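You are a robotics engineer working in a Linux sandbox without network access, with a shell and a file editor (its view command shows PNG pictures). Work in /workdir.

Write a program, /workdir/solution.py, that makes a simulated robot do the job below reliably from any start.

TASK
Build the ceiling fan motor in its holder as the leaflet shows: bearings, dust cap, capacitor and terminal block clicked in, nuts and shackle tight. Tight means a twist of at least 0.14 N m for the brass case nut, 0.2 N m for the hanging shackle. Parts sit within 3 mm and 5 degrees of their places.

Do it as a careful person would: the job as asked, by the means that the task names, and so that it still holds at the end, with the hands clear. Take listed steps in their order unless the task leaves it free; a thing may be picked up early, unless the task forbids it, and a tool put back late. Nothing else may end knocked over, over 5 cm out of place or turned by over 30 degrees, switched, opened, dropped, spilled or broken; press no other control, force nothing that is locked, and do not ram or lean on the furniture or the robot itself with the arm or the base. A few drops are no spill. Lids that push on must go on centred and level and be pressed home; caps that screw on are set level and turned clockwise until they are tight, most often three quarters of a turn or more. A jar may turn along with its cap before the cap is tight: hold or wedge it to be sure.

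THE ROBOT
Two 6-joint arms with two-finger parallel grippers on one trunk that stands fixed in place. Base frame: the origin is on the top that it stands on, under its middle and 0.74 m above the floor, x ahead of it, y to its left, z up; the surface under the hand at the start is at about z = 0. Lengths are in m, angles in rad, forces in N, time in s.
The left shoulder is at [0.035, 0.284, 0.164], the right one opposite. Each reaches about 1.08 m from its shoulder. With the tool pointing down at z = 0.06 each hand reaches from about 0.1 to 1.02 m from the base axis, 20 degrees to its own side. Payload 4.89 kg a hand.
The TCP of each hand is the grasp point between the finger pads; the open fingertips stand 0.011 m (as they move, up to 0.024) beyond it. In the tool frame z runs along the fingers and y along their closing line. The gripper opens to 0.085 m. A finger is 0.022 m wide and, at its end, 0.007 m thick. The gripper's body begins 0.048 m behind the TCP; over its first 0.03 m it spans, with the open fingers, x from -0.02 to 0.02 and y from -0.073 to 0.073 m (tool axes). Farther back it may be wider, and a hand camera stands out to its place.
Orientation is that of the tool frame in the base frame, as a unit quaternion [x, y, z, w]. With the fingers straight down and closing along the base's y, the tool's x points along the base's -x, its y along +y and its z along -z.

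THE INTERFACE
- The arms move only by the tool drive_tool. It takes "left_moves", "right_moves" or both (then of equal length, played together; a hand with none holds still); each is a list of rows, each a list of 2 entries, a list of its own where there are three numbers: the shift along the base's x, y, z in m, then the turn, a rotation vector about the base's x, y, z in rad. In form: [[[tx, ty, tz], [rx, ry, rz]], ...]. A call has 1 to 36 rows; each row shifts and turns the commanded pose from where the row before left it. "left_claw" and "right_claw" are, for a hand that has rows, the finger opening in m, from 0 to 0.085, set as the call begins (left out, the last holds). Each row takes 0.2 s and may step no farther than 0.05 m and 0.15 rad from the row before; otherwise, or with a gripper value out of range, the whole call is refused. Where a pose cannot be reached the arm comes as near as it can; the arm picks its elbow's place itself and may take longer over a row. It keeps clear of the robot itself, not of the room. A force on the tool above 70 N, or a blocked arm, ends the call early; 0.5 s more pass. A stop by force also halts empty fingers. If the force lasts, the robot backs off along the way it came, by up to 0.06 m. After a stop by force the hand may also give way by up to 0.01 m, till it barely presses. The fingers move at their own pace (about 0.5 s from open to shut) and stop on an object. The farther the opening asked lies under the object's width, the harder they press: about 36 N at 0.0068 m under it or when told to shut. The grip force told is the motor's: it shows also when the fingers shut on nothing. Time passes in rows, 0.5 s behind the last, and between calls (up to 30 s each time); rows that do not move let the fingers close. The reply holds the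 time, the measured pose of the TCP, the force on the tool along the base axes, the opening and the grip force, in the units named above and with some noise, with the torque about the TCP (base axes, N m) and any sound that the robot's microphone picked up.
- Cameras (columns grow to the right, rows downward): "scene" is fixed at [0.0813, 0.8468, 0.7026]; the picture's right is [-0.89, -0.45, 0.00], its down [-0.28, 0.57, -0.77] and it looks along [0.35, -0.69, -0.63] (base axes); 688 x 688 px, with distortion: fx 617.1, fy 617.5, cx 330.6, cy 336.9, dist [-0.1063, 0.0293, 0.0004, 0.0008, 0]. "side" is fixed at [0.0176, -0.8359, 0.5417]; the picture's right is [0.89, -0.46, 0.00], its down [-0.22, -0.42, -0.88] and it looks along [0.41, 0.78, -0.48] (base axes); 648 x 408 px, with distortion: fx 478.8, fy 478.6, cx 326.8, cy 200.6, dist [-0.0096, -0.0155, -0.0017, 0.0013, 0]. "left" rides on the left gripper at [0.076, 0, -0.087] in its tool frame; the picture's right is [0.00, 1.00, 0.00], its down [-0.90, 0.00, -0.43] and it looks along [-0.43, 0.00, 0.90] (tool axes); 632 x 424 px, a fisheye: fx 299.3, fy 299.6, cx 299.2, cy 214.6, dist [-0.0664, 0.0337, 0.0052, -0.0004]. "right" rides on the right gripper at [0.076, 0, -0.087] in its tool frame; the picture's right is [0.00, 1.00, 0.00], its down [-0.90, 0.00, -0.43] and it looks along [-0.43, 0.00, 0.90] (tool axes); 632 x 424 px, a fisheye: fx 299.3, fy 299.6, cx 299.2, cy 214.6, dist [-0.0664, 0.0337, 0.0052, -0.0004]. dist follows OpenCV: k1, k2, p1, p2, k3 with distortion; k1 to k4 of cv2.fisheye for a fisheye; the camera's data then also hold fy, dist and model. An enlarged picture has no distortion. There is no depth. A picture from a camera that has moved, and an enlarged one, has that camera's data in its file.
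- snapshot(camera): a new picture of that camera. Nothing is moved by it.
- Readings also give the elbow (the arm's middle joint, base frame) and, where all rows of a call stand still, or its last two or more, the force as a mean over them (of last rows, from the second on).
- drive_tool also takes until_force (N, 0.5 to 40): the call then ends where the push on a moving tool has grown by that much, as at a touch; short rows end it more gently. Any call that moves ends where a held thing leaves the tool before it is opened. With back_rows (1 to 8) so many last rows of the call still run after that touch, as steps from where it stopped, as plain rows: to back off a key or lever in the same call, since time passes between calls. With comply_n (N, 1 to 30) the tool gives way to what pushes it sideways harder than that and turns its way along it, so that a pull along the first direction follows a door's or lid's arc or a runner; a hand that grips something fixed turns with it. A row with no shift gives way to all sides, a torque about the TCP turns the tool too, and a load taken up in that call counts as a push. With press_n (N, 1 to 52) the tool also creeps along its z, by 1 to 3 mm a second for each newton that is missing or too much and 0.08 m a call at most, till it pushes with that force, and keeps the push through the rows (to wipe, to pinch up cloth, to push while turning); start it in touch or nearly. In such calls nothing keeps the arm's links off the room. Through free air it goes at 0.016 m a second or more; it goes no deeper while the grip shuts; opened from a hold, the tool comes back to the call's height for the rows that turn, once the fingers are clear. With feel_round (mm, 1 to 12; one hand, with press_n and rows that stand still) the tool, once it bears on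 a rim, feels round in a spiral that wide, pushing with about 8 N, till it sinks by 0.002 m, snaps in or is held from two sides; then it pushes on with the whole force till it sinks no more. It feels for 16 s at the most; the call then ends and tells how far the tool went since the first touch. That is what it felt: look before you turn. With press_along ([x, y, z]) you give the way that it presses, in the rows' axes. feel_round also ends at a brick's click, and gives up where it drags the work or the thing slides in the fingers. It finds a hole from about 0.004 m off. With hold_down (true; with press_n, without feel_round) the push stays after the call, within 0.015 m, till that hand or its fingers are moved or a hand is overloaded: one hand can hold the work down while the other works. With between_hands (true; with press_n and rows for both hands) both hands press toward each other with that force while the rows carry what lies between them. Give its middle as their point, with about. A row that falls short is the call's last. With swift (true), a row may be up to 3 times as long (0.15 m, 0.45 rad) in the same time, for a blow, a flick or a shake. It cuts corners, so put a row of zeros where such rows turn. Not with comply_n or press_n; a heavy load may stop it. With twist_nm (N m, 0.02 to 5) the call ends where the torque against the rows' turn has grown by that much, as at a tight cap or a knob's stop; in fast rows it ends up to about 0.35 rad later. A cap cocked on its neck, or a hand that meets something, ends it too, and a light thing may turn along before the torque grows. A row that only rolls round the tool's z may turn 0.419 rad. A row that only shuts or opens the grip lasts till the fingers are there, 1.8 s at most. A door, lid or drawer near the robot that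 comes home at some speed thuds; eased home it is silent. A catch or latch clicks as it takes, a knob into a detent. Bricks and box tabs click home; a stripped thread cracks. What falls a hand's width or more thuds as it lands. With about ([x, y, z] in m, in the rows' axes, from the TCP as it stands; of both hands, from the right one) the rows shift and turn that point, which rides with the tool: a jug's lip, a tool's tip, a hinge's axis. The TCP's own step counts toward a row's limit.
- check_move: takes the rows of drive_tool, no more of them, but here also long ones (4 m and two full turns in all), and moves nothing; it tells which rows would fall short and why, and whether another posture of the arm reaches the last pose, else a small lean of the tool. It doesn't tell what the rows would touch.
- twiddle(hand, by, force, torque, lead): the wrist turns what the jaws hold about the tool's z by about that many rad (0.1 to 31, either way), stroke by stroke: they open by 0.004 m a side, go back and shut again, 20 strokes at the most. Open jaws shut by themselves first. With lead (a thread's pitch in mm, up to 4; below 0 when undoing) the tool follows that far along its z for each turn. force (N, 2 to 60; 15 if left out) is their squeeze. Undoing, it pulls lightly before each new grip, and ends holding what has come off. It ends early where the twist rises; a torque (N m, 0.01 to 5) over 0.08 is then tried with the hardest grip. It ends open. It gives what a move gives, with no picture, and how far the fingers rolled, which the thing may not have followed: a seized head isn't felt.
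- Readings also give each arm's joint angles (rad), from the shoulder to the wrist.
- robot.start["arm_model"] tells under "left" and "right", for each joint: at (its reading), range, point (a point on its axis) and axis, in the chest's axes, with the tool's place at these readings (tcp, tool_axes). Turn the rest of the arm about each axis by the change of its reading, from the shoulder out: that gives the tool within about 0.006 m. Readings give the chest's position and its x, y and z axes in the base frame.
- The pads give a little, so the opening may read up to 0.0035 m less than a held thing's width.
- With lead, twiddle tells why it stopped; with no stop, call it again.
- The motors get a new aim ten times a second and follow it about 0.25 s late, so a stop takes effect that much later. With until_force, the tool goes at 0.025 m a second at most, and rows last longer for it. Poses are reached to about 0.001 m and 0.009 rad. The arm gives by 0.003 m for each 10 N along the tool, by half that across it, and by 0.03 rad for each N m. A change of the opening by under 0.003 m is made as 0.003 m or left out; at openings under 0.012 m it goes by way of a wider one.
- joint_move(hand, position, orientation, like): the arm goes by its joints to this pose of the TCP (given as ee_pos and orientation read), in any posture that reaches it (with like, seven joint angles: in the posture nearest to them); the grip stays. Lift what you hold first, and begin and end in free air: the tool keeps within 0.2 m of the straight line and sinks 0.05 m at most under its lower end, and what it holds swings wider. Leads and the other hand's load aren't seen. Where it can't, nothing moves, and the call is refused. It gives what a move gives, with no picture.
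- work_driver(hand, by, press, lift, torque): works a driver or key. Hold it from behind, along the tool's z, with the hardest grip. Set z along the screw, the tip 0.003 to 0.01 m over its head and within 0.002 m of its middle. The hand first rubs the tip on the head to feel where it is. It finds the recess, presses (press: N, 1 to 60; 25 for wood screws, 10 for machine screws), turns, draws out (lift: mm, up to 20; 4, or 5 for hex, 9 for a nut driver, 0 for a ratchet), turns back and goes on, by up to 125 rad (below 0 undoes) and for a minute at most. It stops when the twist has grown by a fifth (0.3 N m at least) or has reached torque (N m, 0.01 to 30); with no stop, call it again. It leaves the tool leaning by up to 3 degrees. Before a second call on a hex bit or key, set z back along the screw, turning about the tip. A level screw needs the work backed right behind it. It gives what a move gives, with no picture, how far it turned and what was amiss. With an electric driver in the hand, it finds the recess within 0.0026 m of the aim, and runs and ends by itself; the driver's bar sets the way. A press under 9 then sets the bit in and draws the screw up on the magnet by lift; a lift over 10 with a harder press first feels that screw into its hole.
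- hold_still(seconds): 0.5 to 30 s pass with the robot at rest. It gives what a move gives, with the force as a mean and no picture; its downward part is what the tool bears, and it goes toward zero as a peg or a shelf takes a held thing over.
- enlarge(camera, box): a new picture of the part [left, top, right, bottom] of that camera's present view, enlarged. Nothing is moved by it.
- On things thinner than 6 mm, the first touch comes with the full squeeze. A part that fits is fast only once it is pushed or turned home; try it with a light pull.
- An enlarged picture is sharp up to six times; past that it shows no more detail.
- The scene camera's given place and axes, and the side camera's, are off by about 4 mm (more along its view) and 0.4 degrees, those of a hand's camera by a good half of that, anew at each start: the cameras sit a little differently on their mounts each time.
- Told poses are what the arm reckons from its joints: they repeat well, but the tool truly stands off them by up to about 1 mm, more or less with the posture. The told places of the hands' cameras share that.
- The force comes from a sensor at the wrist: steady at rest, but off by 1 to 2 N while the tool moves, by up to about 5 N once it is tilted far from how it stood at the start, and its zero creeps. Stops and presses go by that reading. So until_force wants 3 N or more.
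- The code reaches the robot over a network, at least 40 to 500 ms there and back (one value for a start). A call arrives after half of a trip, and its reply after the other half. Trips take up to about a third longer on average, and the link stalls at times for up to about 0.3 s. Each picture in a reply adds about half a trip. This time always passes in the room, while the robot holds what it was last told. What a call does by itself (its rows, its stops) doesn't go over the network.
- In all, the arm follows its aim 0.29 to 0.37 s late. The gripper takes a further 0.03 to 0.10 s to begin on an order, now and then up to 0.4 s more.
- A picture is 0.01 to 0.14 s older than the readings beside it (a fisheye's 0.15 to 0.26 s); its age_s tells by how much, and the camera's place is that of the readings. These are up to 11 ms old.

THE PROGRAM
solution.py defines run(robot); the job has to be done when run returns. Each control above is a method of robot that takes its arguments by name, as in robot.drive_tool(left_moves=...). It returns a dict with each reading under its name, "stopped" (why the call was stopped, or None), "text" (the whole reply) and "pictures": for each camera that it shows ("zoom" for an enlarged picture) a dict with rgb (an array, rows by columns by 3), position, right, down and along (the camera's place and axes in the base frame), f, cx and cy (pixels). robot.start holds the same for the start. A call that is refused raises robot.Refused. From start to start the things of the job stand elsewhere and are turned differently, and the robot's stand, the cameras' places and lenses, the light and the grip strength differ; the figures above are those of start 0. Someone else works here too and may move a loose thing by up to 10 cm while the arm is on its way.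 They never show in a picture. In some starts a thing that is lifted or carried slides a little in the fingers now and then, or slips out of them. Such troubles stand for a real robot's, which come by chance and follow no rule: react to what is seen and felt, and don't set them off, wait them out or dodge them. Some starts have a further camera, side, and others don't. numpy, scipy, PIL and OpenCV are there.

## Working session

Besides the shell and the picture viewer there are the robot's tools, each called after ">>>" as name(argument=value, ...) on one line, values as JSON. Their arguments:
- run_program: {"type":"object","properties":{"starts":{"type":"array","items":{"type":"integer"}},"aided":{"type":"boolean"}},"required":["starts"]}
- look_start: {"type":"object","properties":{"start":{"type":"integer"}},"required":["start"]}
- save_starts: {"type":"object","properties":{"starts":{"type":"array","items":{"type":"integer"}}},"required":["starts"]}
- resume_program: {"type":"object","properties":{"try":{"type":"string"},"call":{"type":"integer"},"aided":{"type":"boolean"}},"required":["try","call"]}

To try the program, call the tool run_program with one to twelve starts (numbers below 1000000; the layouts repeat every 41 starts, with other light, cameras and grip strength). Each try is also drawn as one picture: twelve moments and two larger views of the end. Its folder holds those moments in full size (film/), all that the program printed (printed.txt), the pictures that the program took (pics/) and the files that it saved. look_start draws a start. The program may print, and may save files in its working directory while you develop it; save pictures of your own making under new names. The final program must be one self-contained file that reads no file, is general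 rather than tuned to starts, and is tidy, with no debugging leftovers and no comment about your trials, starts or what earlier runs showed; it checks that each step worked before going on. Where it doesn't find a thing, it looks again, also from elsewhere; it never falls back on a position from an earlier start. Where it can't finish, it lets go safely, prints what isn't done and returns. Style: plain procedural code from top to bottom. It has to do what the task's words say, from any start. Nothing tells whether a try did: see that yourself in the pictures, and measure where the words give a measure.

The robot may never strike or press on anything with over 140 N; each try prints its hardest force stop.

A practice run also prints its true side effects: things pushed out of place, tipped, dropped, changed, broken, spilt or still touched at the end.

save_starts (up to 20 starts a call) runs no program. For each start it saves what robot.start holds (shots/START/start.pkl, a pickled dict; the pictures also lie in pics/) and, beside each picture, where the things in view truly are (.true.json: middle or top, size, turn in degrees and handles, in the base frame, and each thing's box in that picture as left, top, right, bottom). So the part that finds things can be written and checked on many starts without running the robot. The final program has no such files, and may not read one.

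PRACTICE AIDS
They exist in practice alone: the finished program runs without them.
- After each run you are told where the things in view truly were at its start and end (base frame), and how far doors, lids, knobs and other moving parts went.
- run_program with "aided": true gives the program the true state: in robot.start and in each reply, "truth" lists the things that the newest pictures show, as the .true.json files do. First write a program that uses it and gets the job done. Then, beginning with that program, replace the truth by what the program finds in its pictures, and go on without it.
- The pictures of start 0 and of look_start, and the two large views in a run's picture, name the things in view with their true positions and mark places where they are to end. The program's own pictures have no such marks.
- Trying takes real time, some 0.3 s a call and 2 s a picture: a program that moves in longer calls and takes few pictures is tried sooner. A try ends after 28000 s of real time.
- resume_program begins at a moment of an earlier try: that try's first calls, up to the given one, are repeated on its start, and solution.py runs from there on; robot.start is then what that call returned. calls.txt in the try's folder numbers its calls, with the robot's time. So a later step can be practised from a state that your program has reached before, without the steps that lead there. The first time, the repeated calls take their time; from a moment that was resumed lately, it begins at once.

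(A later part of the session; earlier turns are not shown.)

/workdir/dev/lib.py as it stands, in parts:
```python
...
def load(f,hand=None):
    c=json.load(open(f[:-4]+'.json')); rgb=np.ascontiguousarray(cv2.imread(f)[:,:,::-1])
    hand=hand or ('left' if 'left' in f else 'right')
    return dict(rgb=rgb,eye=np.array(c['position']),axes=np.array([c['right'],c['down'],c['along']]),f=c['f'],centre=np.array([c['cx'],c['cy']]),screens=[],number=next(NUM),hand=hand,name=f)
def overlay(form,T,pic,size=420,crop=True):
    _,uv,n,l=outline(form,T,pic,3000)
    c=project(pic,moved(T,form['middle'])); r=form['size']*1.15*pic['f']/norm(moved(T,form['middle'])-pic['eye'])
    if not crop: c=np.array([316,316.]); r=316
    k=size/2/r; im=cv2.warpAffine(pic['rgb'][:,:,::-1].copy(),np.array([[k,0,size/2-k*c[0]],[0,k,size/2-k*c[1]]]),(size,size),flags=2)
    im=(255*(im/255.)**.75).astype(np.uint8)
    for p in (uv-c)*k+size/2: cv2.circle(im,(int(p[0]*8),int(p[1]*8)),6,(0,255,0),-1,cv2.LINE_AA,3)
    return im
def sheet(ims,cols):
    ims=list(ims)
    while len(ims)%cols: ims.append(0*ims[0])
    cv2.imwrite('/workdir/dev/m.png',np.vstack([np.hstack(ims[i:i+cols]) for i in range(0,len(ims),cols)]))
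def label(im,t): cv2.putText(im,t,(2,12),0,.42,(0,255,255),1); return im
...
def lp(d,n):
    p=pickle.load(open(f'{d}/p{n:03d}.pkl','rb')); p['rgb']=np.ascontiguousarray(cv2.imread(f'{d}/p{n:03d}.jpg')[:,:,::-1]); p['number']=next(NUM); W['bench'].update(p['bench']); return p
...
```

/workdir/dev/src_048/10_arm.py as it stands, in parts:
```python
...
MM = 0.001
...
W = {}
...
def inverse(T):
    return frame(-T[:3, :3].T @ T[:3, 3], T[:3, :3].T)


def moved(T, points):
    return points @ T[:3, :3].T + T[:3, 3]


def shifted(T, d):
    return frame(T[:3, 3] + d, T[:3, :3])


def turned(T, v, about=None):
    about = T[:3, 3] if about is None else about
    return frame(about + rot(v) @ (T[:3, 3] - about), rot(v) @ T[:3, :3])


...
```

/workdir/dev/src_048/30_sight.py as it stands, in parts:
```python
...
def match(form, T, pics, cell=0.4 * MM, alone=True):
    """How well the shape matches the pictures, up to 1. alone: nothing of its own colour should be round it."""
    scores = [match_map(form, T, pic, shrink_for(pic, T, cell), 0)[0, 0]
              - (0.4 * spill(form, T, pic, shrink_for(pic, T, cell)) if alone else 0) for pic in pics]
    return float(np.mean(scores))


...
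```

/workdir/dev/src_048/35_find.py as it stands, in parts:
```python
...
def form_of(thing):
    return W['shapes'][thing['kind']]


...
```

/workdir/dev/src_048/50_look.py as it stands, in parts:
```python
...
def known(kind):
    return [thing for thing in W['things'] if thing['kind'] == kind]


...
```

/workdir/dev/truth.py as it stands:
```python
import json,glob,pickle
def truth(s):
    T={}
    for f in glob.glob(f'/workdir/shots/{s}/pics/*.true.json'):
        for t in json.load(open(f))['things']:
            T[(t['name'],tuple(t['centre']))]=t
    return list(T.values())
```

```bash
cd /workdir; cat dev/lib.py dev/show.py dev/t36.py; sed -n 60,157p src/20_shapes.py
```

```text
import os; os.environ["OPENBLAS_NUM_THREADS"]="1"; import cv2; cv2.setNumThreads(1)
import glob, json, time, os, sys, pickle
for f in sorted(glob.glob('/workdir/src/*.py')): exec(compile(open(f).read(), f, 'exec'))
W['shapes']=SH=build_shapes(); W['bench']={}; W['layers']={}; import itertools; NUM=itertools.count(100000)
def load(f,hand=None):
    c=json.load(open(f[:-4]+'.json')); rgb=np.ascontiguousarray(cv2.imread(f)[:,:,::-1])
    hand=hand or ('left' if 'left' in f else 'right')
    return dict(rgb=rgb,eye=np.array(c['position']),axes=np.array([c['right'],c['down'],c['along']]),f=c['f'],centre=np.array([c['cx'],c['cy']]),screens=[],number=next(NUM),hand=hand,name=f)
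def overlay(form,T,pic,size=420,crop=True):
    _,uv,n,l=outline(form,T,pic,3000)
    c=project(pic,moved(T,form['middle'])); r=form['size']*1.15*pic['f']/norm(moved(T,form['middle'])-pic['eye'])
    if not crop: c=np.array([316,316.]); r=316
    k=size/2/r; im=cv2.warpAffine(pic['rgb'][:,:,::-1].copy(),np.array([[k,0,size/2-k*c[0]],[0,k,size/2-k*c[1]]]),(size,size),flags=2)
    im=(255*(im/255.)**.75).astype(np.uint8)
    for p in (uv-c)*k+size/2: cv2.circle(im,(int(p[0]*8),int(p[1]*8)),6,(0,255,0),-1,cv2.LINE_AA,3)
    return im
def sheet(ims,cols):
    ims=list(ims)
    while len(ims)%cols: ims.append(0*ims[0])
    cv2.imwrite('/workdir/dev/m.png',np.vstack([np.hstack(ims[i:i+cols]) for i in range(0,len(ims),cols)]))
def label(im,t): cv2.putText(im,t,(2,12),0,.42,(0,255,255),1); return im
sys.path.insert(0,'/workdir/dev')
from truth import truth
NAMES={'bright rotor ring':'rotor ring','rewound stator':'stator','brass spacer':'spacer','small copper-brown cover':'cover','case washer':'washer','blue carrier plate':'carrier plate','black rubber sleeve':'sleeve','copper-brown canopy':'canopy','red-sealed bearing':'red bearing','brass case nut':'nut','blue-sealed bearing':'blue bearing','steel dust cap':'dust cap'}
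def survey_dir(s): return '/workdir/runs/007_start0' if s==0 else f'/workdir/runs/008_start{s}'
def lp(d,n):
    p=pickle.load(open(f'{d}/p{n:03d}.pkl','rb')); p['rgb']=np.ascontiguousarray(cv2.imread(f'{d}/p{n:03d}.jpg')[:,:,::-1]); p['number']=next(NUM); W['bench'].update(p['bench']); return p
def state(d,name=''):
    s=pickle.load(open(sorted(glob.glob(f'{d}/state_*{name}*.pkl'))[-1],'rb')); W.update(s['W']); return s
def mm(v): return (np.asarray(v)*1000).round(1).tolist()
def deg(v): return np.degrees(v).round(1).tolist()
import sys,cv2,numpy as np
# show.py cols size start:n ... (run prefix in env R)
import os
cols,size=int(sys.argv[1]),int(sys.argv[2]); ims=[]
for a in sys.argv[3:]:
    s,n=a.split(':'); d=s if '_' in s else f"{os.environ.get('R','036')}_start{s}"
    im=cv2.imread(f'/workdir/runs/{d}/p{int(n):03d}.jpg'); im=(255*(cv2.resize(im,(size,size),interpolation=3)/255.)**.8).astype(np.uint8)
    cv2.putText(im,a,(2,14),0,.5,(0,255,255),1); ims.append(im)
while len(ims)%cols: ims.append(0*ims[0])
cv2.imwrite('/workdir/dev/m.png',np.vstack([np.hstack(ims[i:i+cols]) for i in range(0,len(ims),cols)]))
# in-hand fit of the last insert before checkpoints named *_in
exec(open('/workdir/dev/lib.py').read())
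ims=[]
def log(*a): print('   ',*a)
for a in sys.argv[1:]:
    d,name=a.split(':'); d='/workdir/runs/'+d; st=state(d,name+'_in'); W['layers']={}; pic=lp(d,st['n']); hand=pic['hand']
    thing=W['held'][hand]; thing['grip']=inverse(thing['plan']['G'])
    photo=lambda *a: pic; tool=lambda h: pic['tool']; holding=lambda h: 0
    print(a); look_in_hand(hand)
    ims.append(label(overlay(form_of(thing),pic['tool']@thing['grip'],pic,300),a))
sheet(ims,4)

# Each paint's ranges of log brightness, log red/green and log green/blue, against those of the bench top.
PAINTS = {'any': None,
          'brass': ((-1.6, 1.2), (-0.3, 0.25), (0.22, 2.0)),
          'yellow': ((-0.2, 1.0), (-0.25, 0.1), (0.2, 1.2)),
          'copper': ((-1.0, 0.6), (0.18, 0.8), (-0.1, 0.5)),
          'coil': ((-1.5, 0.6), (0.2, 1.0), (0.1, 1.5)),
          'red': ((-0.6, 0.95), (0.06, 1.0), (-0.6, -0.03)),
          'blue': ((-0.7, 0.85), (-1.0, -0.28), (-1.3, -0.5)),
          'navy': ((-1.3, 0.1), (-0.6, -0.17), (-0.9, -0.33)),
          'black': ((-3.5, -0.65), (-0.5, 0.03), (-0.6, -0.03)),
          'rubber': ((-3.5, 0.0), (-0.4, -0.03), (-0.5, -0.07)),
          'white': ((-0.05, 1.3), (-0.45, -0.06), (-0.5, -0.05)),
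          'steel': ((-0.4, 1.2), (-0.45, -0.09), (-0.55, -0.1)),
          'iron': ((-1.5, 0.2), (-0.45, -0.09), (-0.55, -0.1)),
          'grey': ((-3.5, 1.2), (-0.45, -0.07), (-0.55, -0.08)),
          'metal': ((-0.75, 1.2), (-0.45, -0.05), (-0.55, -0.07)),
          'wood': ((-1.0, 0.6), (-0.09, 0.1), (-0.11, 0.17))}

STUD_RADIUS = 73
STUDS = [level(a)[:2] * STUD_RADIUS for a in np.radians([0, 120, 240])]
FLANGE, STUD_TOP = 44, 64
RAIL, WASHER_PITCH = 3.2, 46


def bearing(bore, seal, outer, height, paint):
    return [lathe((bore + 0.7, 0, 'steel'), (seal[0], 0, paint), (seal[1], 0, 'steel'), (outer - 0.4, 0, 'any'),
                  (outer, 0.4), (outer, height - 0.4), (outer - 0.4, height, 'steel'), (seal[1], height, paint),
                  (seal[0], height, 'steel'), (bore + 0.7, height, 'any'), (bore, height - 0.7), (bore, 0.7))]


def stud(x, y, foot=FLANGE):
    return lathe((0, foot, 'any'), (2.5, foot), (2.5, STUD_TOP - 1.6), (1.5, STUD_TOP), (0, STUD_TOP), at=(x, y, 0), sides=16)


def washer(z):
    return lathe((3.2, 0, 'steel'), (7.7, 0, 'any'), (8, 0.3), (8, 1.7), (7.7, 2, 'steel'), (3.2, 2, 'any'), (2.9, 1.7), (2.9, 0.3),
                 at=(0, 0, z))


def build_shapes():
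    across = (np.pi / 2, 0, 0)
    case = [lathe((0, 12, 'any'), (50, 12), (62, 41), (80, 41), (80, 43), (79, FLANGE, 'iron'), (66, FLANGE, 'metal'),
                  (61.5, FLANGE, 'any'), (60.3, 42.8), (60.3, 34), (53.3, 34, 'iron'), (38, 16), (20.8, 16, 'any'), (20.8, 27),
                  (17.3, 27), (16.1, 25.9), (16.1, 21), (10.8, 21), (10.8, 16), (0, 16), sides=64)]
    case += [stud(x, y) for x, y in STUDS]
    upper_shaft = [(7.4, 72), (4.9, 72), (4.9, 139.5), (5, 139.6), (5, 152.5), (4, 155.5), (0, 155.5)]
    pocket = [brick(-34.1, -32.1, -17.3, 17.3, 3, 7.8, 'navy'), brick(-15.9, -13.9, -17.3, 17.3, 3, 7.8, 'navy'),
              brick(-32.1, -15.9, -17.3, -15.3, 3, 7.8, 'navy'), brick(-32.1, -15.9, 15.3, 17.3, 3, 7.8, 'navy')]
    pieces = {
        'case': (case, 4),
        'holder': ([brick(-92, 92, -92, 92, 0, 10, 'any'),
                    lathe((66, 10, 'any'), (86, 10), (86, 39), (66, 39), sides=48)], 4),
        'tray': ([brick(-65, 65, -75, 75, 0, 12, 'any'), brick(-0.3, 6.7, -66, 66, 12, 20, 'any')]
                 + [rod(r, 12, 22, 'any', at=(x, y, 0)) for x, y, r in
                    ((-37, -22, 2.3), (-37, 14, 2.3), (-37, 50, 2.3), (45, -38, 4.5), (45, 14, 4.5), (45, 52, 6.5))], 4),
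        'stand': ([lathe((11, 0, 'any'), (46, 0), (46, 19, 'wood'), (11, 19, 'any'), sides=48)], 4),
        'lump': ([rod(30, 0, 25, 'any')], 4),
        'red bearing': (bearing(6.05, (8.15, 13.75), 16, 10, 'red'), 2.5),
        'blue bearing': (bearing(7.5, (9.9, 15), 17.5, 11, 'blue'), 2.5),
        'rotor ring': ([lathe((51, 0, 'any'), (57.3, 0), (57.3, 2.9), (59.9, 2.9), (59.9, 16.9), (57.3, 16.9, 'yellow'),
                              (57.3, 20), (51, 20, 'any'), (51, 16.9), (48.8, 16.9), (48.8, 2.9), (51, 2.9), sides=64)], 4),
        'stator': ([lathe((0, 0, 'any'), (5.9, 0), (5.9, 10), (10.5, 10), (10.5, 37.8), (7.4, 37.8), *upper_shaft),
                    lathe((10.5, 14.7, 'any'), (48.5, 14.7), (48.5, 26.8), (42.5, 26.8, 'coil'), (40, 30), (35, 30),
                          (33, 26.8, 'any'), (28.5, 26.8, 'coil'), (26, 30), (23, 30), (20.5, 26.8, 'any'), (10.5, 26.8),
                          sides=48)], 3),
        'shaft': ([lathe((0, 52, 'any'), (7.4, 52), *upper_shaft, at=(0, 0, 22))], 1.5),
        'stud': ([stud(0, 0, 48.5)], 0.7),
        'stud in washer': ([stud(0, 0, 50.5), washer(48.5)], 0.7),
        'studs': ([stud(x, y) for x, y in STUDS], 1),
        'holes': ([rod(3, 4.45, 4.5, 'any', at=(x, y, 0)) for x, y in STUDS], 1),
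        'spacer': ([lathe((8.3, 0, 'brass'), (10.7, 0), (10.7, 14), (8.3, 14), (7.65, 13.3), (7.65, 0.7))], 2.5),
        'cover': ([lathe((61, 0, 'any'), (63.5, 0), (63.5, 2, 'copper'), (80, 2), (80, 4.5), (63.9, 4.5), (63.9, 13),
                         (61.6, 16.5), (42, 22.5), (22, 25, 'any'), (22, 36.3), (21.4, 37), (18.7, 37), (17.7, 35.8),
                         (17.7, 30), (12, 30), (12, 23), sides=64)], 4),
        'washer': ([washer(0)], 1.5),
        'nut': ([lathe((0, 14, 'any'), (3, 14), (3, 0, 'brass'), (5.5, 0), (5.5, 16), (9.2, 16), (9.8, 16.9), (9.8, 27.1), (9.2, 28),
                       (0, 28))], 2),
        'dust cap': ([lathe((22.3, 0, 'any'), (25, 0), (25, 11), (23.9, 12, 'steel'), (8.25, 12, 'any'), (8.25, 10),
                            (22.3, 10))], 3),
        'carrier plate': ([lathe((5.2, 0, 'navy'), (40, 0), (40, 3), (9.4, 3), (9.4, 27.8), (5.2, 27.8, 'any'), sides=48),
                           lathe((12.7, 3, 'navy'), (14.7, 3), (14.7, 10), (12.7, 10), at=(25, 0, 0))] + pocket, 3),
        'terminal block': ([brick(-7.7, 7.7, -15, 15, 0, 11.5, 'white')]
                           + [brick(-7.7, 7.7, y - 3.6, y + 3.6, 11.5, 17, 'white') for y in (-10.2, 0, 10.2)]
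                           + [rod(2.3, 17, 17.1, 'any', 8, at=(x, y, 0)) for x in (-4, 4) for y in (-10, 0, 10)], 2),
        'capacitor': ([lathe((0, 0, 'white'), (11.8, 0), (12.6, 0.8), (12.6, 37.2), (11.8, 38), (11.2, 38, 'copper'), (0, 38)),
                       rod(2.5, 38, 42, 'any', 8)], 2.5),
        'sleeve': ([lathe((5.8, 0, 'rubber'), (9.4, 0, 'black'), (9.4, 27, 'rubber'), (5.8, 27, 'black'), (5.15, 26.3),
                          (5.15, 0.7))], 2.5),
        'canopy': ([lathe((41, 0, 'copper'), (43, 0), (43, 42), (36.7, 53.2), (14.6, 56), (14.6, 67.2), (13.8, 68),
                          (4.9, 68, 'any'), (4.9, 54), (41, 42), sides=48)], 4),
        'shackle': ([lathe((0, 14, 'any'), (5, 14), (5, 0, 'metal'), (12.5, 0), (12.5, 17), (0, 17)),
                     brick(-12, 12, -13.2, 13.2, 17, 21, 'metal'), brick(-12, 12, -13.2, -11.2, 21, 53.5, 'metal'),
                     brick(-12, 12, 11.2, 13.2, 21, 53.5, 'metal'),
                     rod(4.2, -16.2, 16.2, 'any', 8, at=(0, 0, 41.6), turn=across),
                     lathe((0, -11, 'black'), (13.3, -11), (13.3, -7), (9, -2), (9, 2), (13.3, 7), (13.3, 11), (0, 11),
                           at=(0, 0, 41.6), turn=across, sides=24)], 2.5)}
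    return {kind: shape(*made) for kind, made in pieces.items()}
```

```bash
cd /workdir; R=048 python3 dev/show.py 4 330 0:161 0:165 0:166 0:167 0:173 0:174 0:196 0:197
```

```text
(no output)
```

View /workdir/dev/m.png

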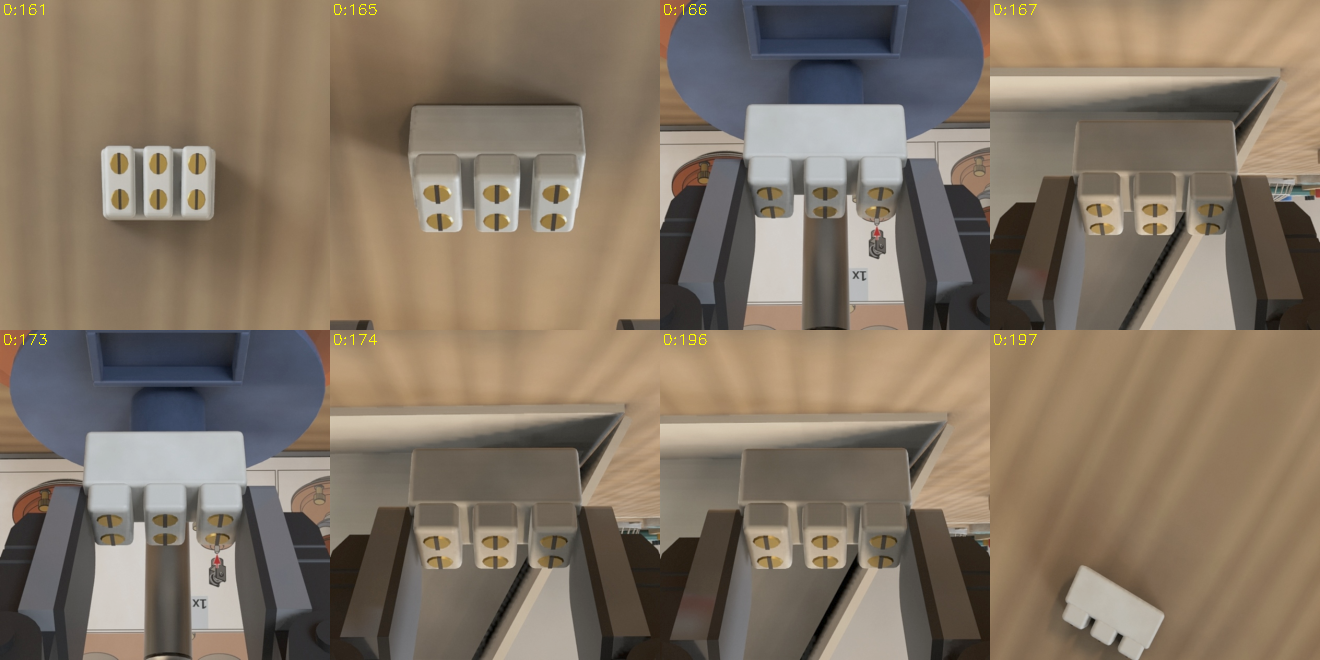

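```bash
cd /workdir; cat src/30_sight.py
```

```text
# ---------------------------------------------------------------- pictures and matching shapes to them

def project(pic, points):
    v = (points - pic['eye']) @ pic['axes'].T
    return v[..., :2] / v[..., 2:] * pic['f'] + pic['centre']


def ray_at(pic, uv):
    return unit(np.r_[(np.asarray(uv) - pic['centre']) / pic['f'], 1] @ pic['axes'])


def on_level(pic, uv, z):
    ray = ray_at(pic, uv)
    return pic['eye'] + ray * (z - pic['eye'][2]) / ray[2]


def in_view(pic, points, border=4):
    uv = project(pic, points)
    ahead = (points - pic['eye']) @ pic['axes'][2] > 0.02
    return ahead & (uv.min(-1) > border) & (uv.max(-1) < len(pic['rgb']) - 1 - border)


def hidden(eye, points, faces):
    """Which points lie behind one of the faces, seen from the eye."""
    corners = (faces - eye).astype(np.float32)
    normals = np.cross(corners[:, 2] - corners[:, 0], corners[:, 3] - corners[:, 1])
    front = (normals * corners[:, 0]).sum(1) < 0
    corners, normals = corners[front], normals[front]
    rays = ((points - eye) * (1 - 0.0006 / norm(points - eye))[:, None]).astype(np.float32)
    hit = rays @ normals.T < (normals * corners[:, 0]).sum(1)
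    for i in range(4):
        hit &= rays @ np.cross(corners[:, i], corners[:, i - 1] - corners[:, i]).T >= 0
    return hit.any(1)


def seen(form, T, pic, points):
    """Which of a shape's points (in its own frame) the picture shows."""
    world = moved(T, points)
    good = in_view(pic, world)
    good[good] = ~hidden(moved(inverse(T), pic['eye']), points[good], form['faces'])
    for screen in pic['screens']:
        good[good] = ~hidden(pic['eye'], world[good], screen)
    return good


def thinned(rows, most):
    return rows if len(rows) <= most else rows[(np.arange(most) * 0.618034 % 1 * len(rows)).astype(int)]


def outline(form, T, pic, most=900):
    """The shape's edges in the picture: their points, pixels, normals in the picture and lengths."""
    e = form['edges']
    to_eye = moved(inverse(T), pic['eye']) - e[:, :3]
    one, two = (e[:, 6:9] * to_eye).sum(1) > 0, (e[:, 9:12] * to_eye).sum(1) > 0
    e = thinned(e[(one != two) | (one & (e[:, 12] > 0))], most)
    e = e[seen(form, T, pic, e[:, :3])]
    points = moved(T, e[:, :3])
    uv = project(pic, points)
    along = project(pic, points + e[:, 3:6] @ T[:3, :3].T * MM) - uv
    return points, uv, unit(along)[:, ::-1] * [1, -1], norm(along) * e[:, 13]


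def painted(form, T, pic, most=300):
    """The shape's painted skin in the picture: pixels, paints and areas."""
    s = form['skin']
    facing = (s[:, 3:6] * unit(moved(inverse(T), pic['eye']) - s[:, :3])).sum(1)
    s = thinned(np.c_[s, facing][(facing > 0.1) & (s[:, 7] > 0)], most)
    s = s[seen(form, T, pic, s[:, :3])]
    return project(pic, moved(T, s[:, :3])), s[:, 7].astype(int), s[:, 6] * s[:, 8]


def tones(rgb):
    r, g, b = np.moveaxis(rgb.astype(np.float32) + 4, -1, 0)
    return np.stack([np.log(r + g + b), np.log(r / g), np.log(g / b)], -1)


def paint_map(tone, paint):
    """How well each pixel's tone matches a paint, from 0 to 1."""
    out = np.ones(tone.shape[:-1], np.float32)
    for i, ((low, high), soft) in enumerate(zip(PAINTS[paint], (0.3, 0.08, 0.1))):
        out *= np.clip(np.minimum(tone[..., i] - low, high - tone[..., i]) / soft + 0.5, 0, 1)
    return out


def make_layer(pic, scale, name):
    if name == 'soft':
        return cv2.GaussianBlur(np.sqrt(pic['rgb'].astype(np.float32) + 4), (0, 0), scale)
    small = cv2.resize(pic['rgb'].astype(np.float32), None, fx=1 / scale, fy=1 / scale, interpolation=cv2.INTER_AREA)
    if name == 'edges':
        soft = cv2.GaussianBlur(np.sqrt(small + 4), (0, 0), 0.7)
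        gx, gy = cv2.Sobel(soft, -1, 1, 0) / 8, cv2.Sobel(soft, -1, 0, 1) / 8
        xx, xy, yy = (gx * gx).sum(2), (gx * gy).sum(2), (gy * gy).sum(2)
        out = np.dstack([xx - yy, 2 * xy]) / (xx + yy + 0.06 + 0.12 * np.sqrt(xx + yy))[..., None]
    else:
        out = paint_map(tones(cv2.GaussianBlur(small, (0, 0), 0.7)) - W['bench'][pic['hand']], name)[..., None]
    return np.pad(out, ((64, 64), (64, 64), (0, 0)))


def layer(pic, scale, name):
    """A map of the picture: blurred by scale ('soft'), or shrunk by it: its edges' doubled direction or a paint's share."""
    kept, key = W['layers'], (pic['number'], scale, name)
    kept[key] = kept.pop(key) if key in kept else make_layer(pic, scale, name)
    while sum(image.nbytes for image in kept.values()) > 6e7:
        del kept[next(iter(kept))]
    return kept[key]


def slide_sum(image, uv, weights, shrink, reach):
    """The weighted sum of a layer at the pixels, for every shift of them up to reach."""
    u, v = np.round((uv + 0.5) / shrink - 0.5).astype(int).T + 64 - reach
    windows = np.lib.stride_tricks.sliding_window_view(image, (2 * reach + 1,) * 2, (0, 1))
    batches = [slice(first, first + 100) for first in range(0, len(uv), 100)]
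    return sum(np.tensordot(weights[batch].astype(np.float32), windows[v[batch], u[batch]], 2) for batch in batches)


def match_map(form, T, pic, shrink, reach):
    """How well the shape matches the picture, by edges and by paint, for every shift of it up to reach."""
    _, uv, n, length = outline(form, T, pic, 500)
    if len(uv) < 20:
        return np.zeros((2 * reach + 1,) * 2)
    doubled = np.c_[n[:, 0] ** 2 - n[:, 1] ** 2, 2 * n[:, 0] * n[:, 1]] * (length / length.sum())[:, None]
    score = slide_sum(layer(pic, shrink, 'edges'), uv, doubled, shrink, reach)
    uv, paint, area = painted(form, T, pic)
    if len(uv) < 5:
        return score
    for i in set(paint):
        weights = area[paint == i, None] / area.sum()
        score += 0.7 * slide_sum(layer(pic, shrink, list(PAINTS)[i]), uv[paint == i], weights, shrink, reach)
    return score / 1.7


def shrink_for(pic, T, cell):
    return max(1, int(round(cell * pic['f'] / norm(T[:3, 3] - pic['eye']))))


def spill(form, T, pic, shrink):
    """How much of the shape's main paint the picture shows just outside its outline."""
    points, uv, n, length = outline(form, T, pic, 150)
    side = np.c_[n, np.zeros(len(n))] @ pic['axes'] * 2.2 * MM
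    beside = np.vstack([points + side, points - side])
    behind = moved(inverse(T), beside + unit(beside - pic['eye']) * 2 * form['size'])
    free = in_view(pic, beside) & ~hidden(moved(inverse(T), pic['eye']), behind, form['faces'])
    free[free] = ~hidden(pic['eye'], moved(T, behind[free]), pic['screens'][0])
    if free.sum() < 5 or form['paint'] in ('any', 'wood'):
        return 0.
    weights = np.tile(length, 2)[free, None]
    return slide_sum(layer(pic, shrink, form['paint']), project(pic, beside[free]), weights / weights.sum(), shrink, 0)[0, 0]


def match(form, T, pics, cell=0.4 * MM, alone=True):
    """How well the shape matches the pictures, up to 1. alone: nothing of its own colour should be round it."""
    scores = [match_map(form, T, pic, shrink_for(pic, T, cell), 0)[0, 0]
              - (0.4 * spill(form, T, pic, shrink_for(pic, T, cell)) if alone else 0) for pic in pics]
    return float(np.mean(scores))


def evidence(form, T, pics):
    """The match, beyond what chance gives, weighted by how much of the shape's outline it rests on."""
    return (match(form, T, pics) - 0.2) * sum(outline(form, T, pic, 9000)[3].sum() for pic in pics)


def search(form, poses, pics, reach, cell=0.6 * MM, rises=(0,)):
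    """Each pose slid sideways, and by one of the rises, to where it matches best: (score, pose), the best first."""
    middle = np.mean([moved(T, form['middle']) for T in poses], 0)
    across = np.arange(-int(reach / cell), int(reach / cell) + 1) * cell
    shifts = np.stack(np.meshgrid(across, across, rises), -1).reshape(-1, 3)
    maps = []
    for pic in pics:
        shrink = shrink_for(pic, frame(middle), cell)
        uv = np.clip(np.round((project(pic, middle + shifts) - project(pic, middle)) / shrink), -62, 62).astype(int)
        maps.append((pic, shrink, np.abs(uv).max(), uv + np.abs(uv).max()))
    found = []
    for T in poses:
        score = np.mean([match_map(form, T, pic, shrink, cells)[uv[:, 1], uv[:, 0]] for pic, shrink, cells, uv in maps], 0)
        found.append((float(score.max()), shifted(T, shifts[score.argmax()])))
    return sorted(found, key=lambda item: -item[0])


def edge_offsets(form, T, pic, reach):
    """For the shape's edge points: which way and how far (m) the picture's nearest edge lies, and a weight."""
    points, uv, n, length = outline(form, T, pic)
    if len(points) < 20:
        return np.zeros((0, 3)), np.zeros((0, 3)), np.zeros(0), np.zeros(0)
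    scale = pic['f'] / np.median((points - pic['eye']) @ pic['axes'][2])
    sigma = max(reach * scale, 1.)
    step = max(0.5, sigma / 5)
    blur = round(max(0.7, step), 1)
    d = np.arange(-14, 15) * step
    profile = 0
    for side in (-2, 0, 2):
        at = (uv[:, None] + d[:, None] * n[:, None] + side * n[:, None, ::-1] * [1, -1]).astype(np.float32)
        profile = profile + cv2.remap(layer(pic, blur, 'soft'), at, None, cv2.INTER_LINEAR, borderMode=cv2.BORDER_REPLICATE)
    slope = norm(profile[:, 2:] - profile[:, :-2]) / (6 * step) * max(blur, 1)
    before, here, after, d = slope[:, :-2], slope[:, 1:-1], slope[:, 2:], d[2:-2]
    merit = (here >= before) * (here > after) * here ** 2 / (here ** 2 + 0.06) * np.exp(-0.5 * (d / sigma) ** 2)
    i, j = np.arange(len(points)), merit.argmax(1)
    offset = d[j] + step * 0.5 * (after - before)[i, j] / np.maximum((2 * here - before - after)[i, j], 1e-6)
    v = (points - pic['eye']) @ pic['axes'].T
    way = np.c_[n, -(n * v[:, :2]).sum(1) / v[:, 2]] @ pic['axes']
    return points, way, np.clip(offset, d[0], d[-1]) * v[:, 2] / pic['f'], merit[i, j] * length / length.sum()


def robust_step(J, offset, weight, reach, prior, drift):
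    """The least squares step that moves edges by their offsets, held back by a prior, with outliers faded out."""
    step = np.zeros(J.shape[1])
    for _ in range(4):
        w = weight / (1 + ((offset - J @ step) / (0.5 * reach)) ** 2) * 40 / (0.15 * MM) ** 2
        step = np.linalg.solve(J.T @ (J * w[:, None]) + prior, J.T @ (w * offset) - prior @ drift)
    return step


def fit(form, T, pics, slack, axes=np.eye(3), reaches=(1.2, 0.8, 0.5, 0.35, 0.25)):
    """The pose near T that puts the shape's edges on those of the pictures.

    slack: how far it may be from T, in mm along and degrees about the three axes."""
    both = np.kron(np.eye(2), axes)
    prior = both @ np.diag((np.array(slack) * np.repeat([MM, np.pi / 180], 3)) ** -2.) @ both.T
    drift = np.zeros(6)
    for reach in reaches:
        middle = moved(T, form['middle'])
        points, way, offset, weight = map(np.concatenate, zip(*[edge_offsets(form, T, p, reach * MM) for p in pics]))
        step = robust_step(np.c_[way, np.cross(points - middle, way)], offset, weight, reach * MM, prior, drift)
        T = shifted(turned(T, step[3:], middle), step[:3])
        drift += step
    return T
```

```bash
cd /workdir; cat > dev/t50.py <<'EOF'
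exec(open('/workdir/dev/lib.py').read())
d='/workdir/runs/048_start0'; ims=[]
import glob
fs=sorted(glob.glob(d+'/state_*recovered.pkl')); print(fs)
st=pickle.load(open(fs[0],'rb')); W.update(st['W']); W['layers']={}
thing=known('terminal block')[0]; form=form_of(thing); G=thing['plan']['G']
for n in (166,173,167):
    pic=lp(d,n); T=pic['tool']@inverse(G)
    S=pic['tool']@thing['grip']
    for P in (T,turned(shifted(T,pic['tool'][:3,:3]@np.array([2.7,.3,1.8])*MM),np.radians(25.9)*pic['tool'][:3,1],moved(T,form['middle'])+pic['tool'][:3,:3]@np.array([2.7,.3,1.8])*MM)):
        ims.append(label(overlay(form,P,pic,420),f'{n} {match(form,P,[pic]):.2f}'))
sheet(ims[::2]+ims[1::2],3)
EOF
python3 dev/t50.py
```

```text
['/workdir/runs/048_start0/state_0300_recovered.pkl', '/workdir/runs/048_start0/state_0792_recovered.pkl', '/workdir/runs/048_start0/state_0820_recovered.pkl', '/workdir/runs/048_start0/state_0848_recovered.pkl', '/workdir/runs/048_start0/state_0894_recovered.pkl', '/workdir/runs/048_start0/state_0927_recovered.pkl']Traceback (most recent call last):
  File "/workdir/dev/t50.py", line 6, in <module>
    thing=known('terminal block')[0]; form=form_of(thing); G=thing['plan']['G']
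                                                             ~~~~~^^^^^^^^
KeyError: 'plan'
```

View /workdir/dev/m.png

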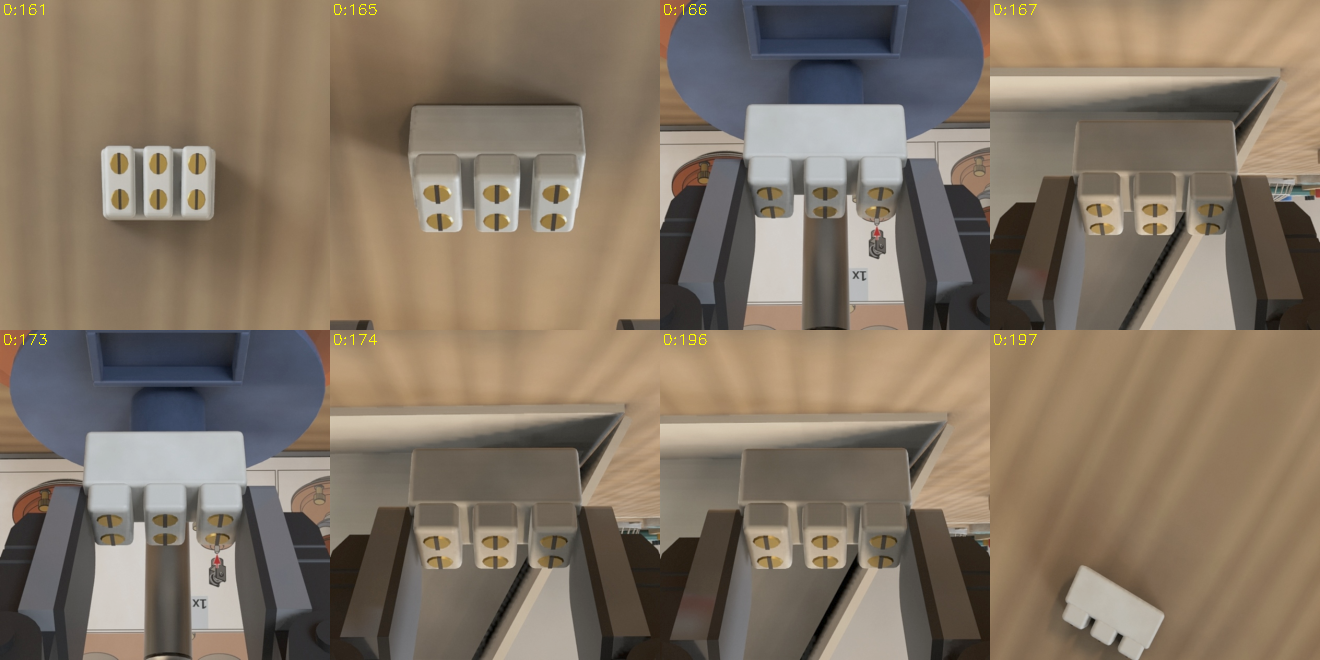

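```bash
cd /workdir; sed -i 's/open(fs\[0\]/open(fs[1]/; s/; print(fs)//' dev/t50.py; python3 dev/t50.py
```

```text
(no output)
```

View /workdir/dev/m.png

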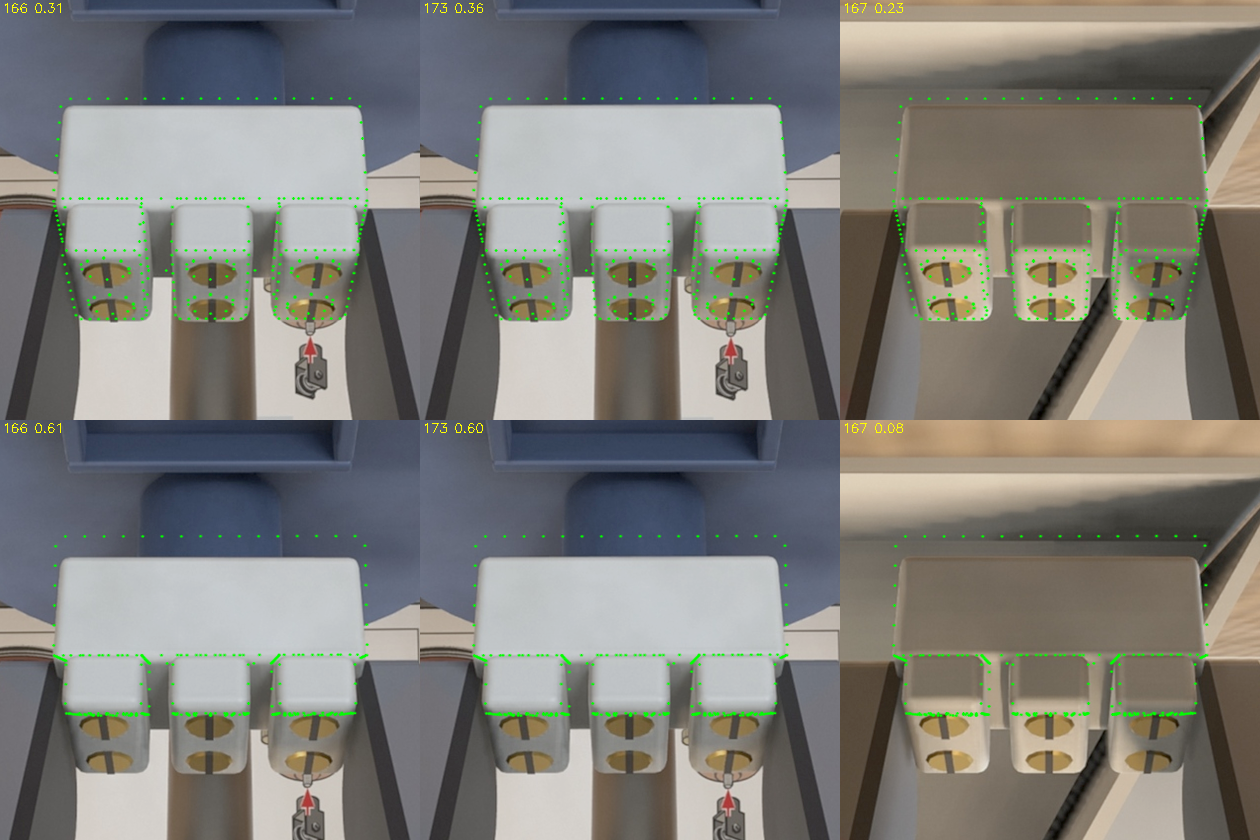

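```bash
cd /workdir; sed -n 1,58p src/20_shapes.py; cat dev/slides.py; for b in 047 048 049; do python3 dev/slides.py $b; done | cut -c1-200
```

```text
# ---------------------------------------------------------------- the parts' shapes (in mm, z up as they are fitted)

def lathe(*profile, at=(0, 0, 0), turn=(0, 0, 0), sides=32, stretch=(1, 1)):
    """A turned body. The profile runs outwards, up and inwards: (radius, height[, paint from here on])."""
    paint = []
    for point in profile:
        paint.append(point[2] if len(point) > 2 else paint[-1])
    rz = np.array([point[:2] for point in profile], float)
    a = (np.arange(sides) + 0.5) * 2 * np.pi / sides
    ring = np.c_[np.cos(a), np.sin(a)] * stretch * (1 + (np.pi / sides) ** 2 / 3 if sides > 6 else 1)
    grid = np.dstack([rz[:, None, :1] * ring, np.repeat(rz[:, 1:], sides, 1)])
    return (grid @ rot(turn).T + at) * MM, paint


def brick(x0, x1, y0, y1, z0, z1, paint):
    return lathe((0, z0, paint), (2 ** 0.5, z0), (2 ** 0.5, z1), (0, z1), sides=4,
                 at=((x0 + x1) / 2, (y0 + y1) / 2, 0), stretch=((x1 - x0) / 2, (y1 - y0) / 2))


def rod(r, z0, z1, paint, sides=16, **place):
    return lathe((0, z0, paint), (r, z0), (r, z1), (0, z1), sides=sides, **place)


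def shape(pieces, step):
    """Faces of the pieces, and samples of their edges and of their skin, about step mm apart."""
    faces, edges, skin = [], [], []
    for grid, paint in pieces:
        quads = np.stack([grid, np.roll(grid, -1, 1), np.roll(grid, (-1, -1), (0, 1)), np.roll(grid, -1, 0)], 2)
        normals = np.cross(quads[:, :, 2] - quads[:, :, 0], quads[:, :, 3] - quads[:, :, 1])
        real, normals, sides = norm(normals)[:, 0] > 1e-10, unit(normals), grid.shape[1]
        for i in np.flatnonzero(real):
            faces.append(quads[i])
            a, b, c, d = quads[i].transpose(1, 0, 2)
            crease = normals[i, 0] @ normals[i - 1, 0] < 0.93 or paint[i] != paint[i - 1]
            crease = crease and 'coil' not in (paint[i], paint[i - 1])
            for p, q, beside, sharp in ((a, b, normals[i - 1], crease), (a, d, np.roll(normals[i], 1, 0), sides <= 6)):
                length = norm(q - p).max()
                if length > 1e-5 and np.abs(beside - normals[i]).max() + (q is b) * sharp > 1e-6:
                    count = int(length / step / MM) + 1
                    for s in (np.arange(count) + 0.5) / count:
                        edges.append(np.c_[p + s * (q - p), unit(q - p), normals[i], beside,
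                                           np.full(sides, sharp), norm(q - p) / count])
            rows = int(norm(d - a).max() / step / MM) + 1
            for t in (np.arange(rows) + 0.5) / rows:
                p, q = a + t * (d - a), b + t * (c - b)
                count = int(norm(q - p).max() / step / MM) + 1
                for s in (np.arange(count) + 0.5) / count:
                    skin.append(np.c_[p + s * (q - p), normals[i], norm(q - p) * norm(d - a) / count / rows,
                                      np.full(sides, list(PAINTS).index(paint[i]))])
    edges, skin = np.vstack(edges), np.vstack(skin)
    cloud = np.vstack([edges[edges[:, 12] > 0, :3], skin[:, :3]])
    cloud = cloud[np.unique(np.round(cloud / step / MM), axis=0, return_index=True)[1]]
    low, high = cloud.min(0), cloud.max(0)
    return dict(faces=np.vstack(faces), edges=edges, skin=skin, cloud=cloud, middle=(low + high) / 2,
                height=high[2], size=norm(cloud - (low + high) / 2).max(),
                paint=list(PAINTS)[np.argmax(np.bincount(skin[:, 7].astype(int), skin[:, 6] * (skin[:, 7] > 0)))])
import glob,re,sys
for d in sorted(sum([glob.glob(f'/workdir/runs/{p}_start*/log.txt') for p in sys.argv[1:]],[])):
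    L=open(d).read().split('\n'); kind=''
    for i,l in enumerate(L):
        m=re.search(r'hover (.*) p\d',l)
        if m: kind=m.group(1)
        if '] in hand' in l:
            a=l.split('in hand ')[1].split(); b=L[i+1].split('slid ')[1].split()
            t,f,s=float(a[1]),float(a[2]),float(b[2])
            fv=eval(re.search(r'\[[^\]]*\]',l.split('in hand ')[1]).group(0))
            if s>f+0.07 or f<0.25 or f>t+0.25:
                nxt=[x.split('s] ')[1][:38] for x in L[i+2:i+9] if re.search('slid to|set down|TROUBLE|felt',x)][:2]
                print(d.split('/')[-2][:3]+d.split('/')[-2][9:].rjust(3),kind[:9].ljust(9),a[0],t,f,s,' '.join(a[4:7]).replace(' ',''),'|',''.join(b[4:7]),b[8],[re.sub(r' \[.*','',n) for n in nxt])
047  1 rotor rin p041 0.5 0.61 0.78 [1.0,0.7,0.8] | [0.8,0.6,2.9] 0.7, ['slid to 35.1']
047 11 rotor rin p036 0.61 0.63 0.81 [0.2,0.4,-0.0] | [0.0,0.4,2.2] 0.5, ['slid to 34.2']
047 11 nut       p106 0.65 0.63 0.75 [-0.1,-0.0,-0.1] | [-0.1,-0.2,-0.1] -5.9, ['set down 0.2']
047 11 canopy    p196 0.47 0.54 0.62 [0.4,0.0,0.0] | [0.9,-0.2,-1.2] -0.1, ['slid to 94.7']
047 11 shackle   p202 0.43 0.41 0.52 [0.1,-0.4,0.1] | [0.8,-0.3,-3.0] -15.7, ['TROUBLE something lies in the way', 'TROUBLE no clear way for the right han']
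047 12 rotor rin p040 0.49 0.52 0.82 [0.1,-0.2,-0.1] | [0.1,0.3,6.2] 2.4, ['slid to 33.6']
047 12 capacitor p186 0.32 0.34 0.62 [0.3,-0.1,0.2] | [1.3,0.1,2.0] 2.2, ['slid to 8.2', 'slid to 7.8']
047 13 rotor rin p040 0.49 0.52 0.79 [0.2,-0.2,0.4] | [-0.3,0.1,4.4] 0.7, ['slid to 33.1']
047 13 dust cap  p164 0.65 0.65 0.78 [0.1,-0.1,0.1] | [-1.3,-0.2,2.7] -1.3, ['slid to 78.7', 'slid to 78.7']
047 13 carrier p p174 0.51 0.53 0.8 [-0.1,-0.1,-0.2] | [-5.2,0.2,5.1] 0.8, ['slid to 92.6']
047 14 rotor rin p036 0.52 0.65 0.79 [0.7,-0.4,0.5] | [0.6,-0.4,1.5] -0.8, ['slid to 34.7']
047 14 washer    p076 0.7 0.78 0.86 [-0.3,0.4,-0.2] | [-0.8,0.5,0.1] 4.9, ['slid to 52.0']
047 14 terminal  p174 0.37 0.43 0.54 [0.3,0.1,0.3] | [-2.7,0.2,5.6] 4.6, ['set down -4.6']
047 18 rotor rin p036 0.6 0.59 0.77 [0.0,0.4,-0.1] | [-0.3,0.2,2.3] 0.7, ['slid to 34.1']
047 19 rotor rin p036 0.61 0.69 0.8 [0.1,0.4,0.5] | [-0.0,0.6,1.8] 0.3, ['slid to 35.1']
047  2 rotor rin p036 0.63 0.7 0.8 [0.2,0.2,0.5] | [0.2,0.1,0.9] -0.1, ['slid to 34.5']
047  2 capacitor p181 0.54 0.54 0.68 [-0.2,0.2,-0.1] | [-1.8,-0.2,4.7] 9.9, ['slid to 5.4']
047  4 rotor rin p036 0.3 0.39 0.49 [0.7,-0.0,0.2] | [0.5,0.0,2.3] 0.4, ['slid to 35.2']
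047  4 terminal  p152 0.4 0.4 0.68 [-0.1,0.1,-0.1] | [0.7,0.2,5.9] 25.5, ['slid to 1.1']
047  7 rotor rin p042 0.52 0.58 0.79 [-0.3,0.4,-0.0] | [-0.7,0.7,3.7] 1.0, ['slid to 33.7']
047  9 rotor rin p040 0.55 0.6 0.83 [0.4,0.5,0.3] | [0.3,0.3,2.8] 0.7, ['slid to 34.7']
047  9 stator    p048 0.47 0.6 0.68 [1.3,0.0,0.8] | [0.6,-0.0,3.9] 0.1, ['slid to 24.9', 'slid to 25.0']
047  9 dust cap  p176 0.27 0.25 0.84 [0.8,0.1,0.6] | [-3.5,0.2,-2.5] -4.0, ['slid to 77.1']
047  9 canopy    p220 0.53 0.61 0.7 [0.4,-0.1,0.1] | [1.0,-0.1,-1.5] -0.2, ['slid to 94.6']
047  9 shackle   p236 0.1 0.14 0.35 [-0.2,0.5,-0.1] | [-1.7,-0.1,0.1] -18.5, ['slid to 184.0', 'felt']
048  0 rotor rin p040 0.33 0.42 0.59 [0.6,-0.1,0.2] | [0.4,-0.2,2.4] -0.4, ['slid to 34.5']
048  0 terminal  p166 0.34 0.42 0.64 [-0.4,0.3,-0.2] | [2.7,0.3,1.8] 25.9, ['TROUBLE the terminal block has slid in', 'set down -1.0']
048  0 terminal  p167 0.09 0.09 0.31 [-0.1,-0.1,-0.0] | [-4.8,-0.1,0.4] -29.3, ['set down -1.0']
048  0 terminal  p173 0.31 0.44 0.65 [-0.4,0.0,-0.3] | [-0.3,0.1,6.3] 24.4, ['TROUBLE the terminal block has slid in', 'set down -3.3']
048  0 terminal  p174 0.15 0.17 0.29 [-0.2,-0.2,-0.1] | [-4.4,-0.4,-0.0] -28.3, ['set down -3.3']
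048  0 terminal  p180 0.31 0.44 0.65 [0.3,0.4,0.2] | [1.0,0.5,6.1] 24.7, ['TROUBLE the terminal block has slid in', 'set down -2.8']
048  0 terminal  p181 0.12 0.14 0.3 [-0.1,0.1,-0.1] | [-4.2,-0.1,-0.4] -28.9, ['set down -2.8']
048  0 terminal  p195 0.42 0.43 0.64 [-0.2,0.1,-0.1] | [0.0,0.3,6.5] 24.3, ['TROUBLE the terminal block has slid in']
048  0 terminal  p196 0.15 0.14 0.29 [-0.2,0.0,-0.1] | [3.2,-0.3,0.4] 22.5, []
048  0 terminal  p205 0.22 0.24 0.39 [0.2,0.1,0.1] | [-1.5,0.0,3.9] 27.7, ['TROUBLE the terminal block has slid in', 'set down 4.3']
048  0 terminal  p206 -0.0 -0.0 0.18 [0.6,-0.0,0.4] | [-1.4,0.0,-2.9] -4.1, ['set down 4.3']
048 10 rotor rin p036 0.61 0.69 0.79 [0.4,-0.0,0.5] | [0.4,-0.0,1.3] 0.9, ['slid to 35.2']
048 10 capacitor p180 0.6 0.63 0.71 [0.3,0.0,0.2] | [-1.3,-0.3,7.4] 8.6, ['slid to 7.5', 'slid to 7.3']
048 11 rotor rin p036 0.61 0.7 0.8 [0.4,0.4,0.6] | [0.5,0.2,1.0] 0.2, ['slid to 35.5']
048 11 canopy    p192 0.53 0.62 0.7 [0.5,0.2,0.0] | [0.8,0.3,-1.2] -0.2, ['slid to 95.0']
048 15 terminal  p160 0.2 0.22 0.4 [0.1,0.3,0.1] | [0.3,0.0,2.0] 7.3, ['set down 1.0']
048 15 shackle   p216 0.06 0.17 0.57 [0.5,0.2,0.3] | [-1.1,0.2,3.4] -3.9, ['TROUBLE the shackle has slid in the fi', 'set down -1.6']
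048 16 rotor rin p036 0.5 0.61 0.79 [0.7,-0.1,0.6] | [0.3,-0.3,2.4] -0.5, ['slid to 35.1']
048 16 shackle   p198 0.32 0.26 0.46 [0.2,0.1,0.1] | [-0.9,0.1,2.1] -3.2, ['set down -0.1']
048 17 rotor rin p036 0.36 0.42 0.59 [-0.2,-0.1,-0.2] | [-0.5,-0.1,2.1] 0.9, ['slid to 34.6']
048 17 sleeve    p178 0.89 0.81 0.9 [0.0,-0.2,0.0] | [-1.9,-0.3,2.5] -1.0, ['slid to 122.5']
048 17 shackle   p192 0.43 0.55 0.75 [-0.6,-0.6,-0.5] | [-1.6,-1.0,2.9] 10.3, ['set down -1.1']
048  3 rotor rin p036 0.59 0.69 0.81 [0.3,-0.1,0.4] | [0.2,0.0,1.5] 0.1, ['slid to 35.0']
048 42 rotor rin p040 0.58 0.6 0.78 [0.2,-0.1,0.3] | [-0.1,-0.3,2.3] 0.8, ['slid to 35.1']
048 42 shackle   p238 0.23 0.31 0.61 [0.2,-1.0,0.1] | [0.0,-1.2,6.0] -1.1, ['set down -0.8']
048  5 rotor rin p036 0.46 0.52 0.68 [0.5,0.0,0.3] | [0.1,0.1,2.3] -0.1, ['slid to 34.4']
048  6 rotor rin p040 0.35 0.4 0.56 [0.6,-0.2,0.4] | [0.2,-0.3,2.8] -0.4, ['slid to 34.4']
048  8 nut       p108 0.54 0.59 0.71 [-0.1,0.1,-0.1] | [1.4,-0.9,-2.7] -2.2, ['set down -0.5']
048  9 rotor rin p048 0.51 0.58 0.82 [0.7,0.2,0.6] | [1.1,0.2,2.4] -0.3, ['slid to 34.7']
049 11 rotor rin p036 0.59 0.69 0.8 [0.4,-0.0,0.5] | [0.3,0.3,2.1] 0.4, ['slid to 35.5']
049 12 rotor rin p040 0.44 0.46 0.64 [-0.1,0.1,-0.3] | [0.0,0.7,9.6] 4.8, ['slid to 37.9']
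049 17 rotor rin p037 0.38 0.42 0.57 [0.3,-0.0,-0.1] | [0.1,-0.2,2.1] -0.1, ['slid to 34.2']
049 17 washer    p077 0.53 0.83 0.85 [-0.8,0.5,-0.6] | [-3.7,0.6,3.0] -4.2, ['slid to 53.8']
049  9 rotor rin p040 0.54 0.64 0.83 [0.4,-0.1,0.4] | [0.3,-0.6,2.0] 0.9, ['slid to 35.4']
049  9 stator    p048 0.47 0.47 0.66 [0.2,-0.1,0.1] | [0.7,-0.1,5.8] 0.4, ['slid to 21.9']
```

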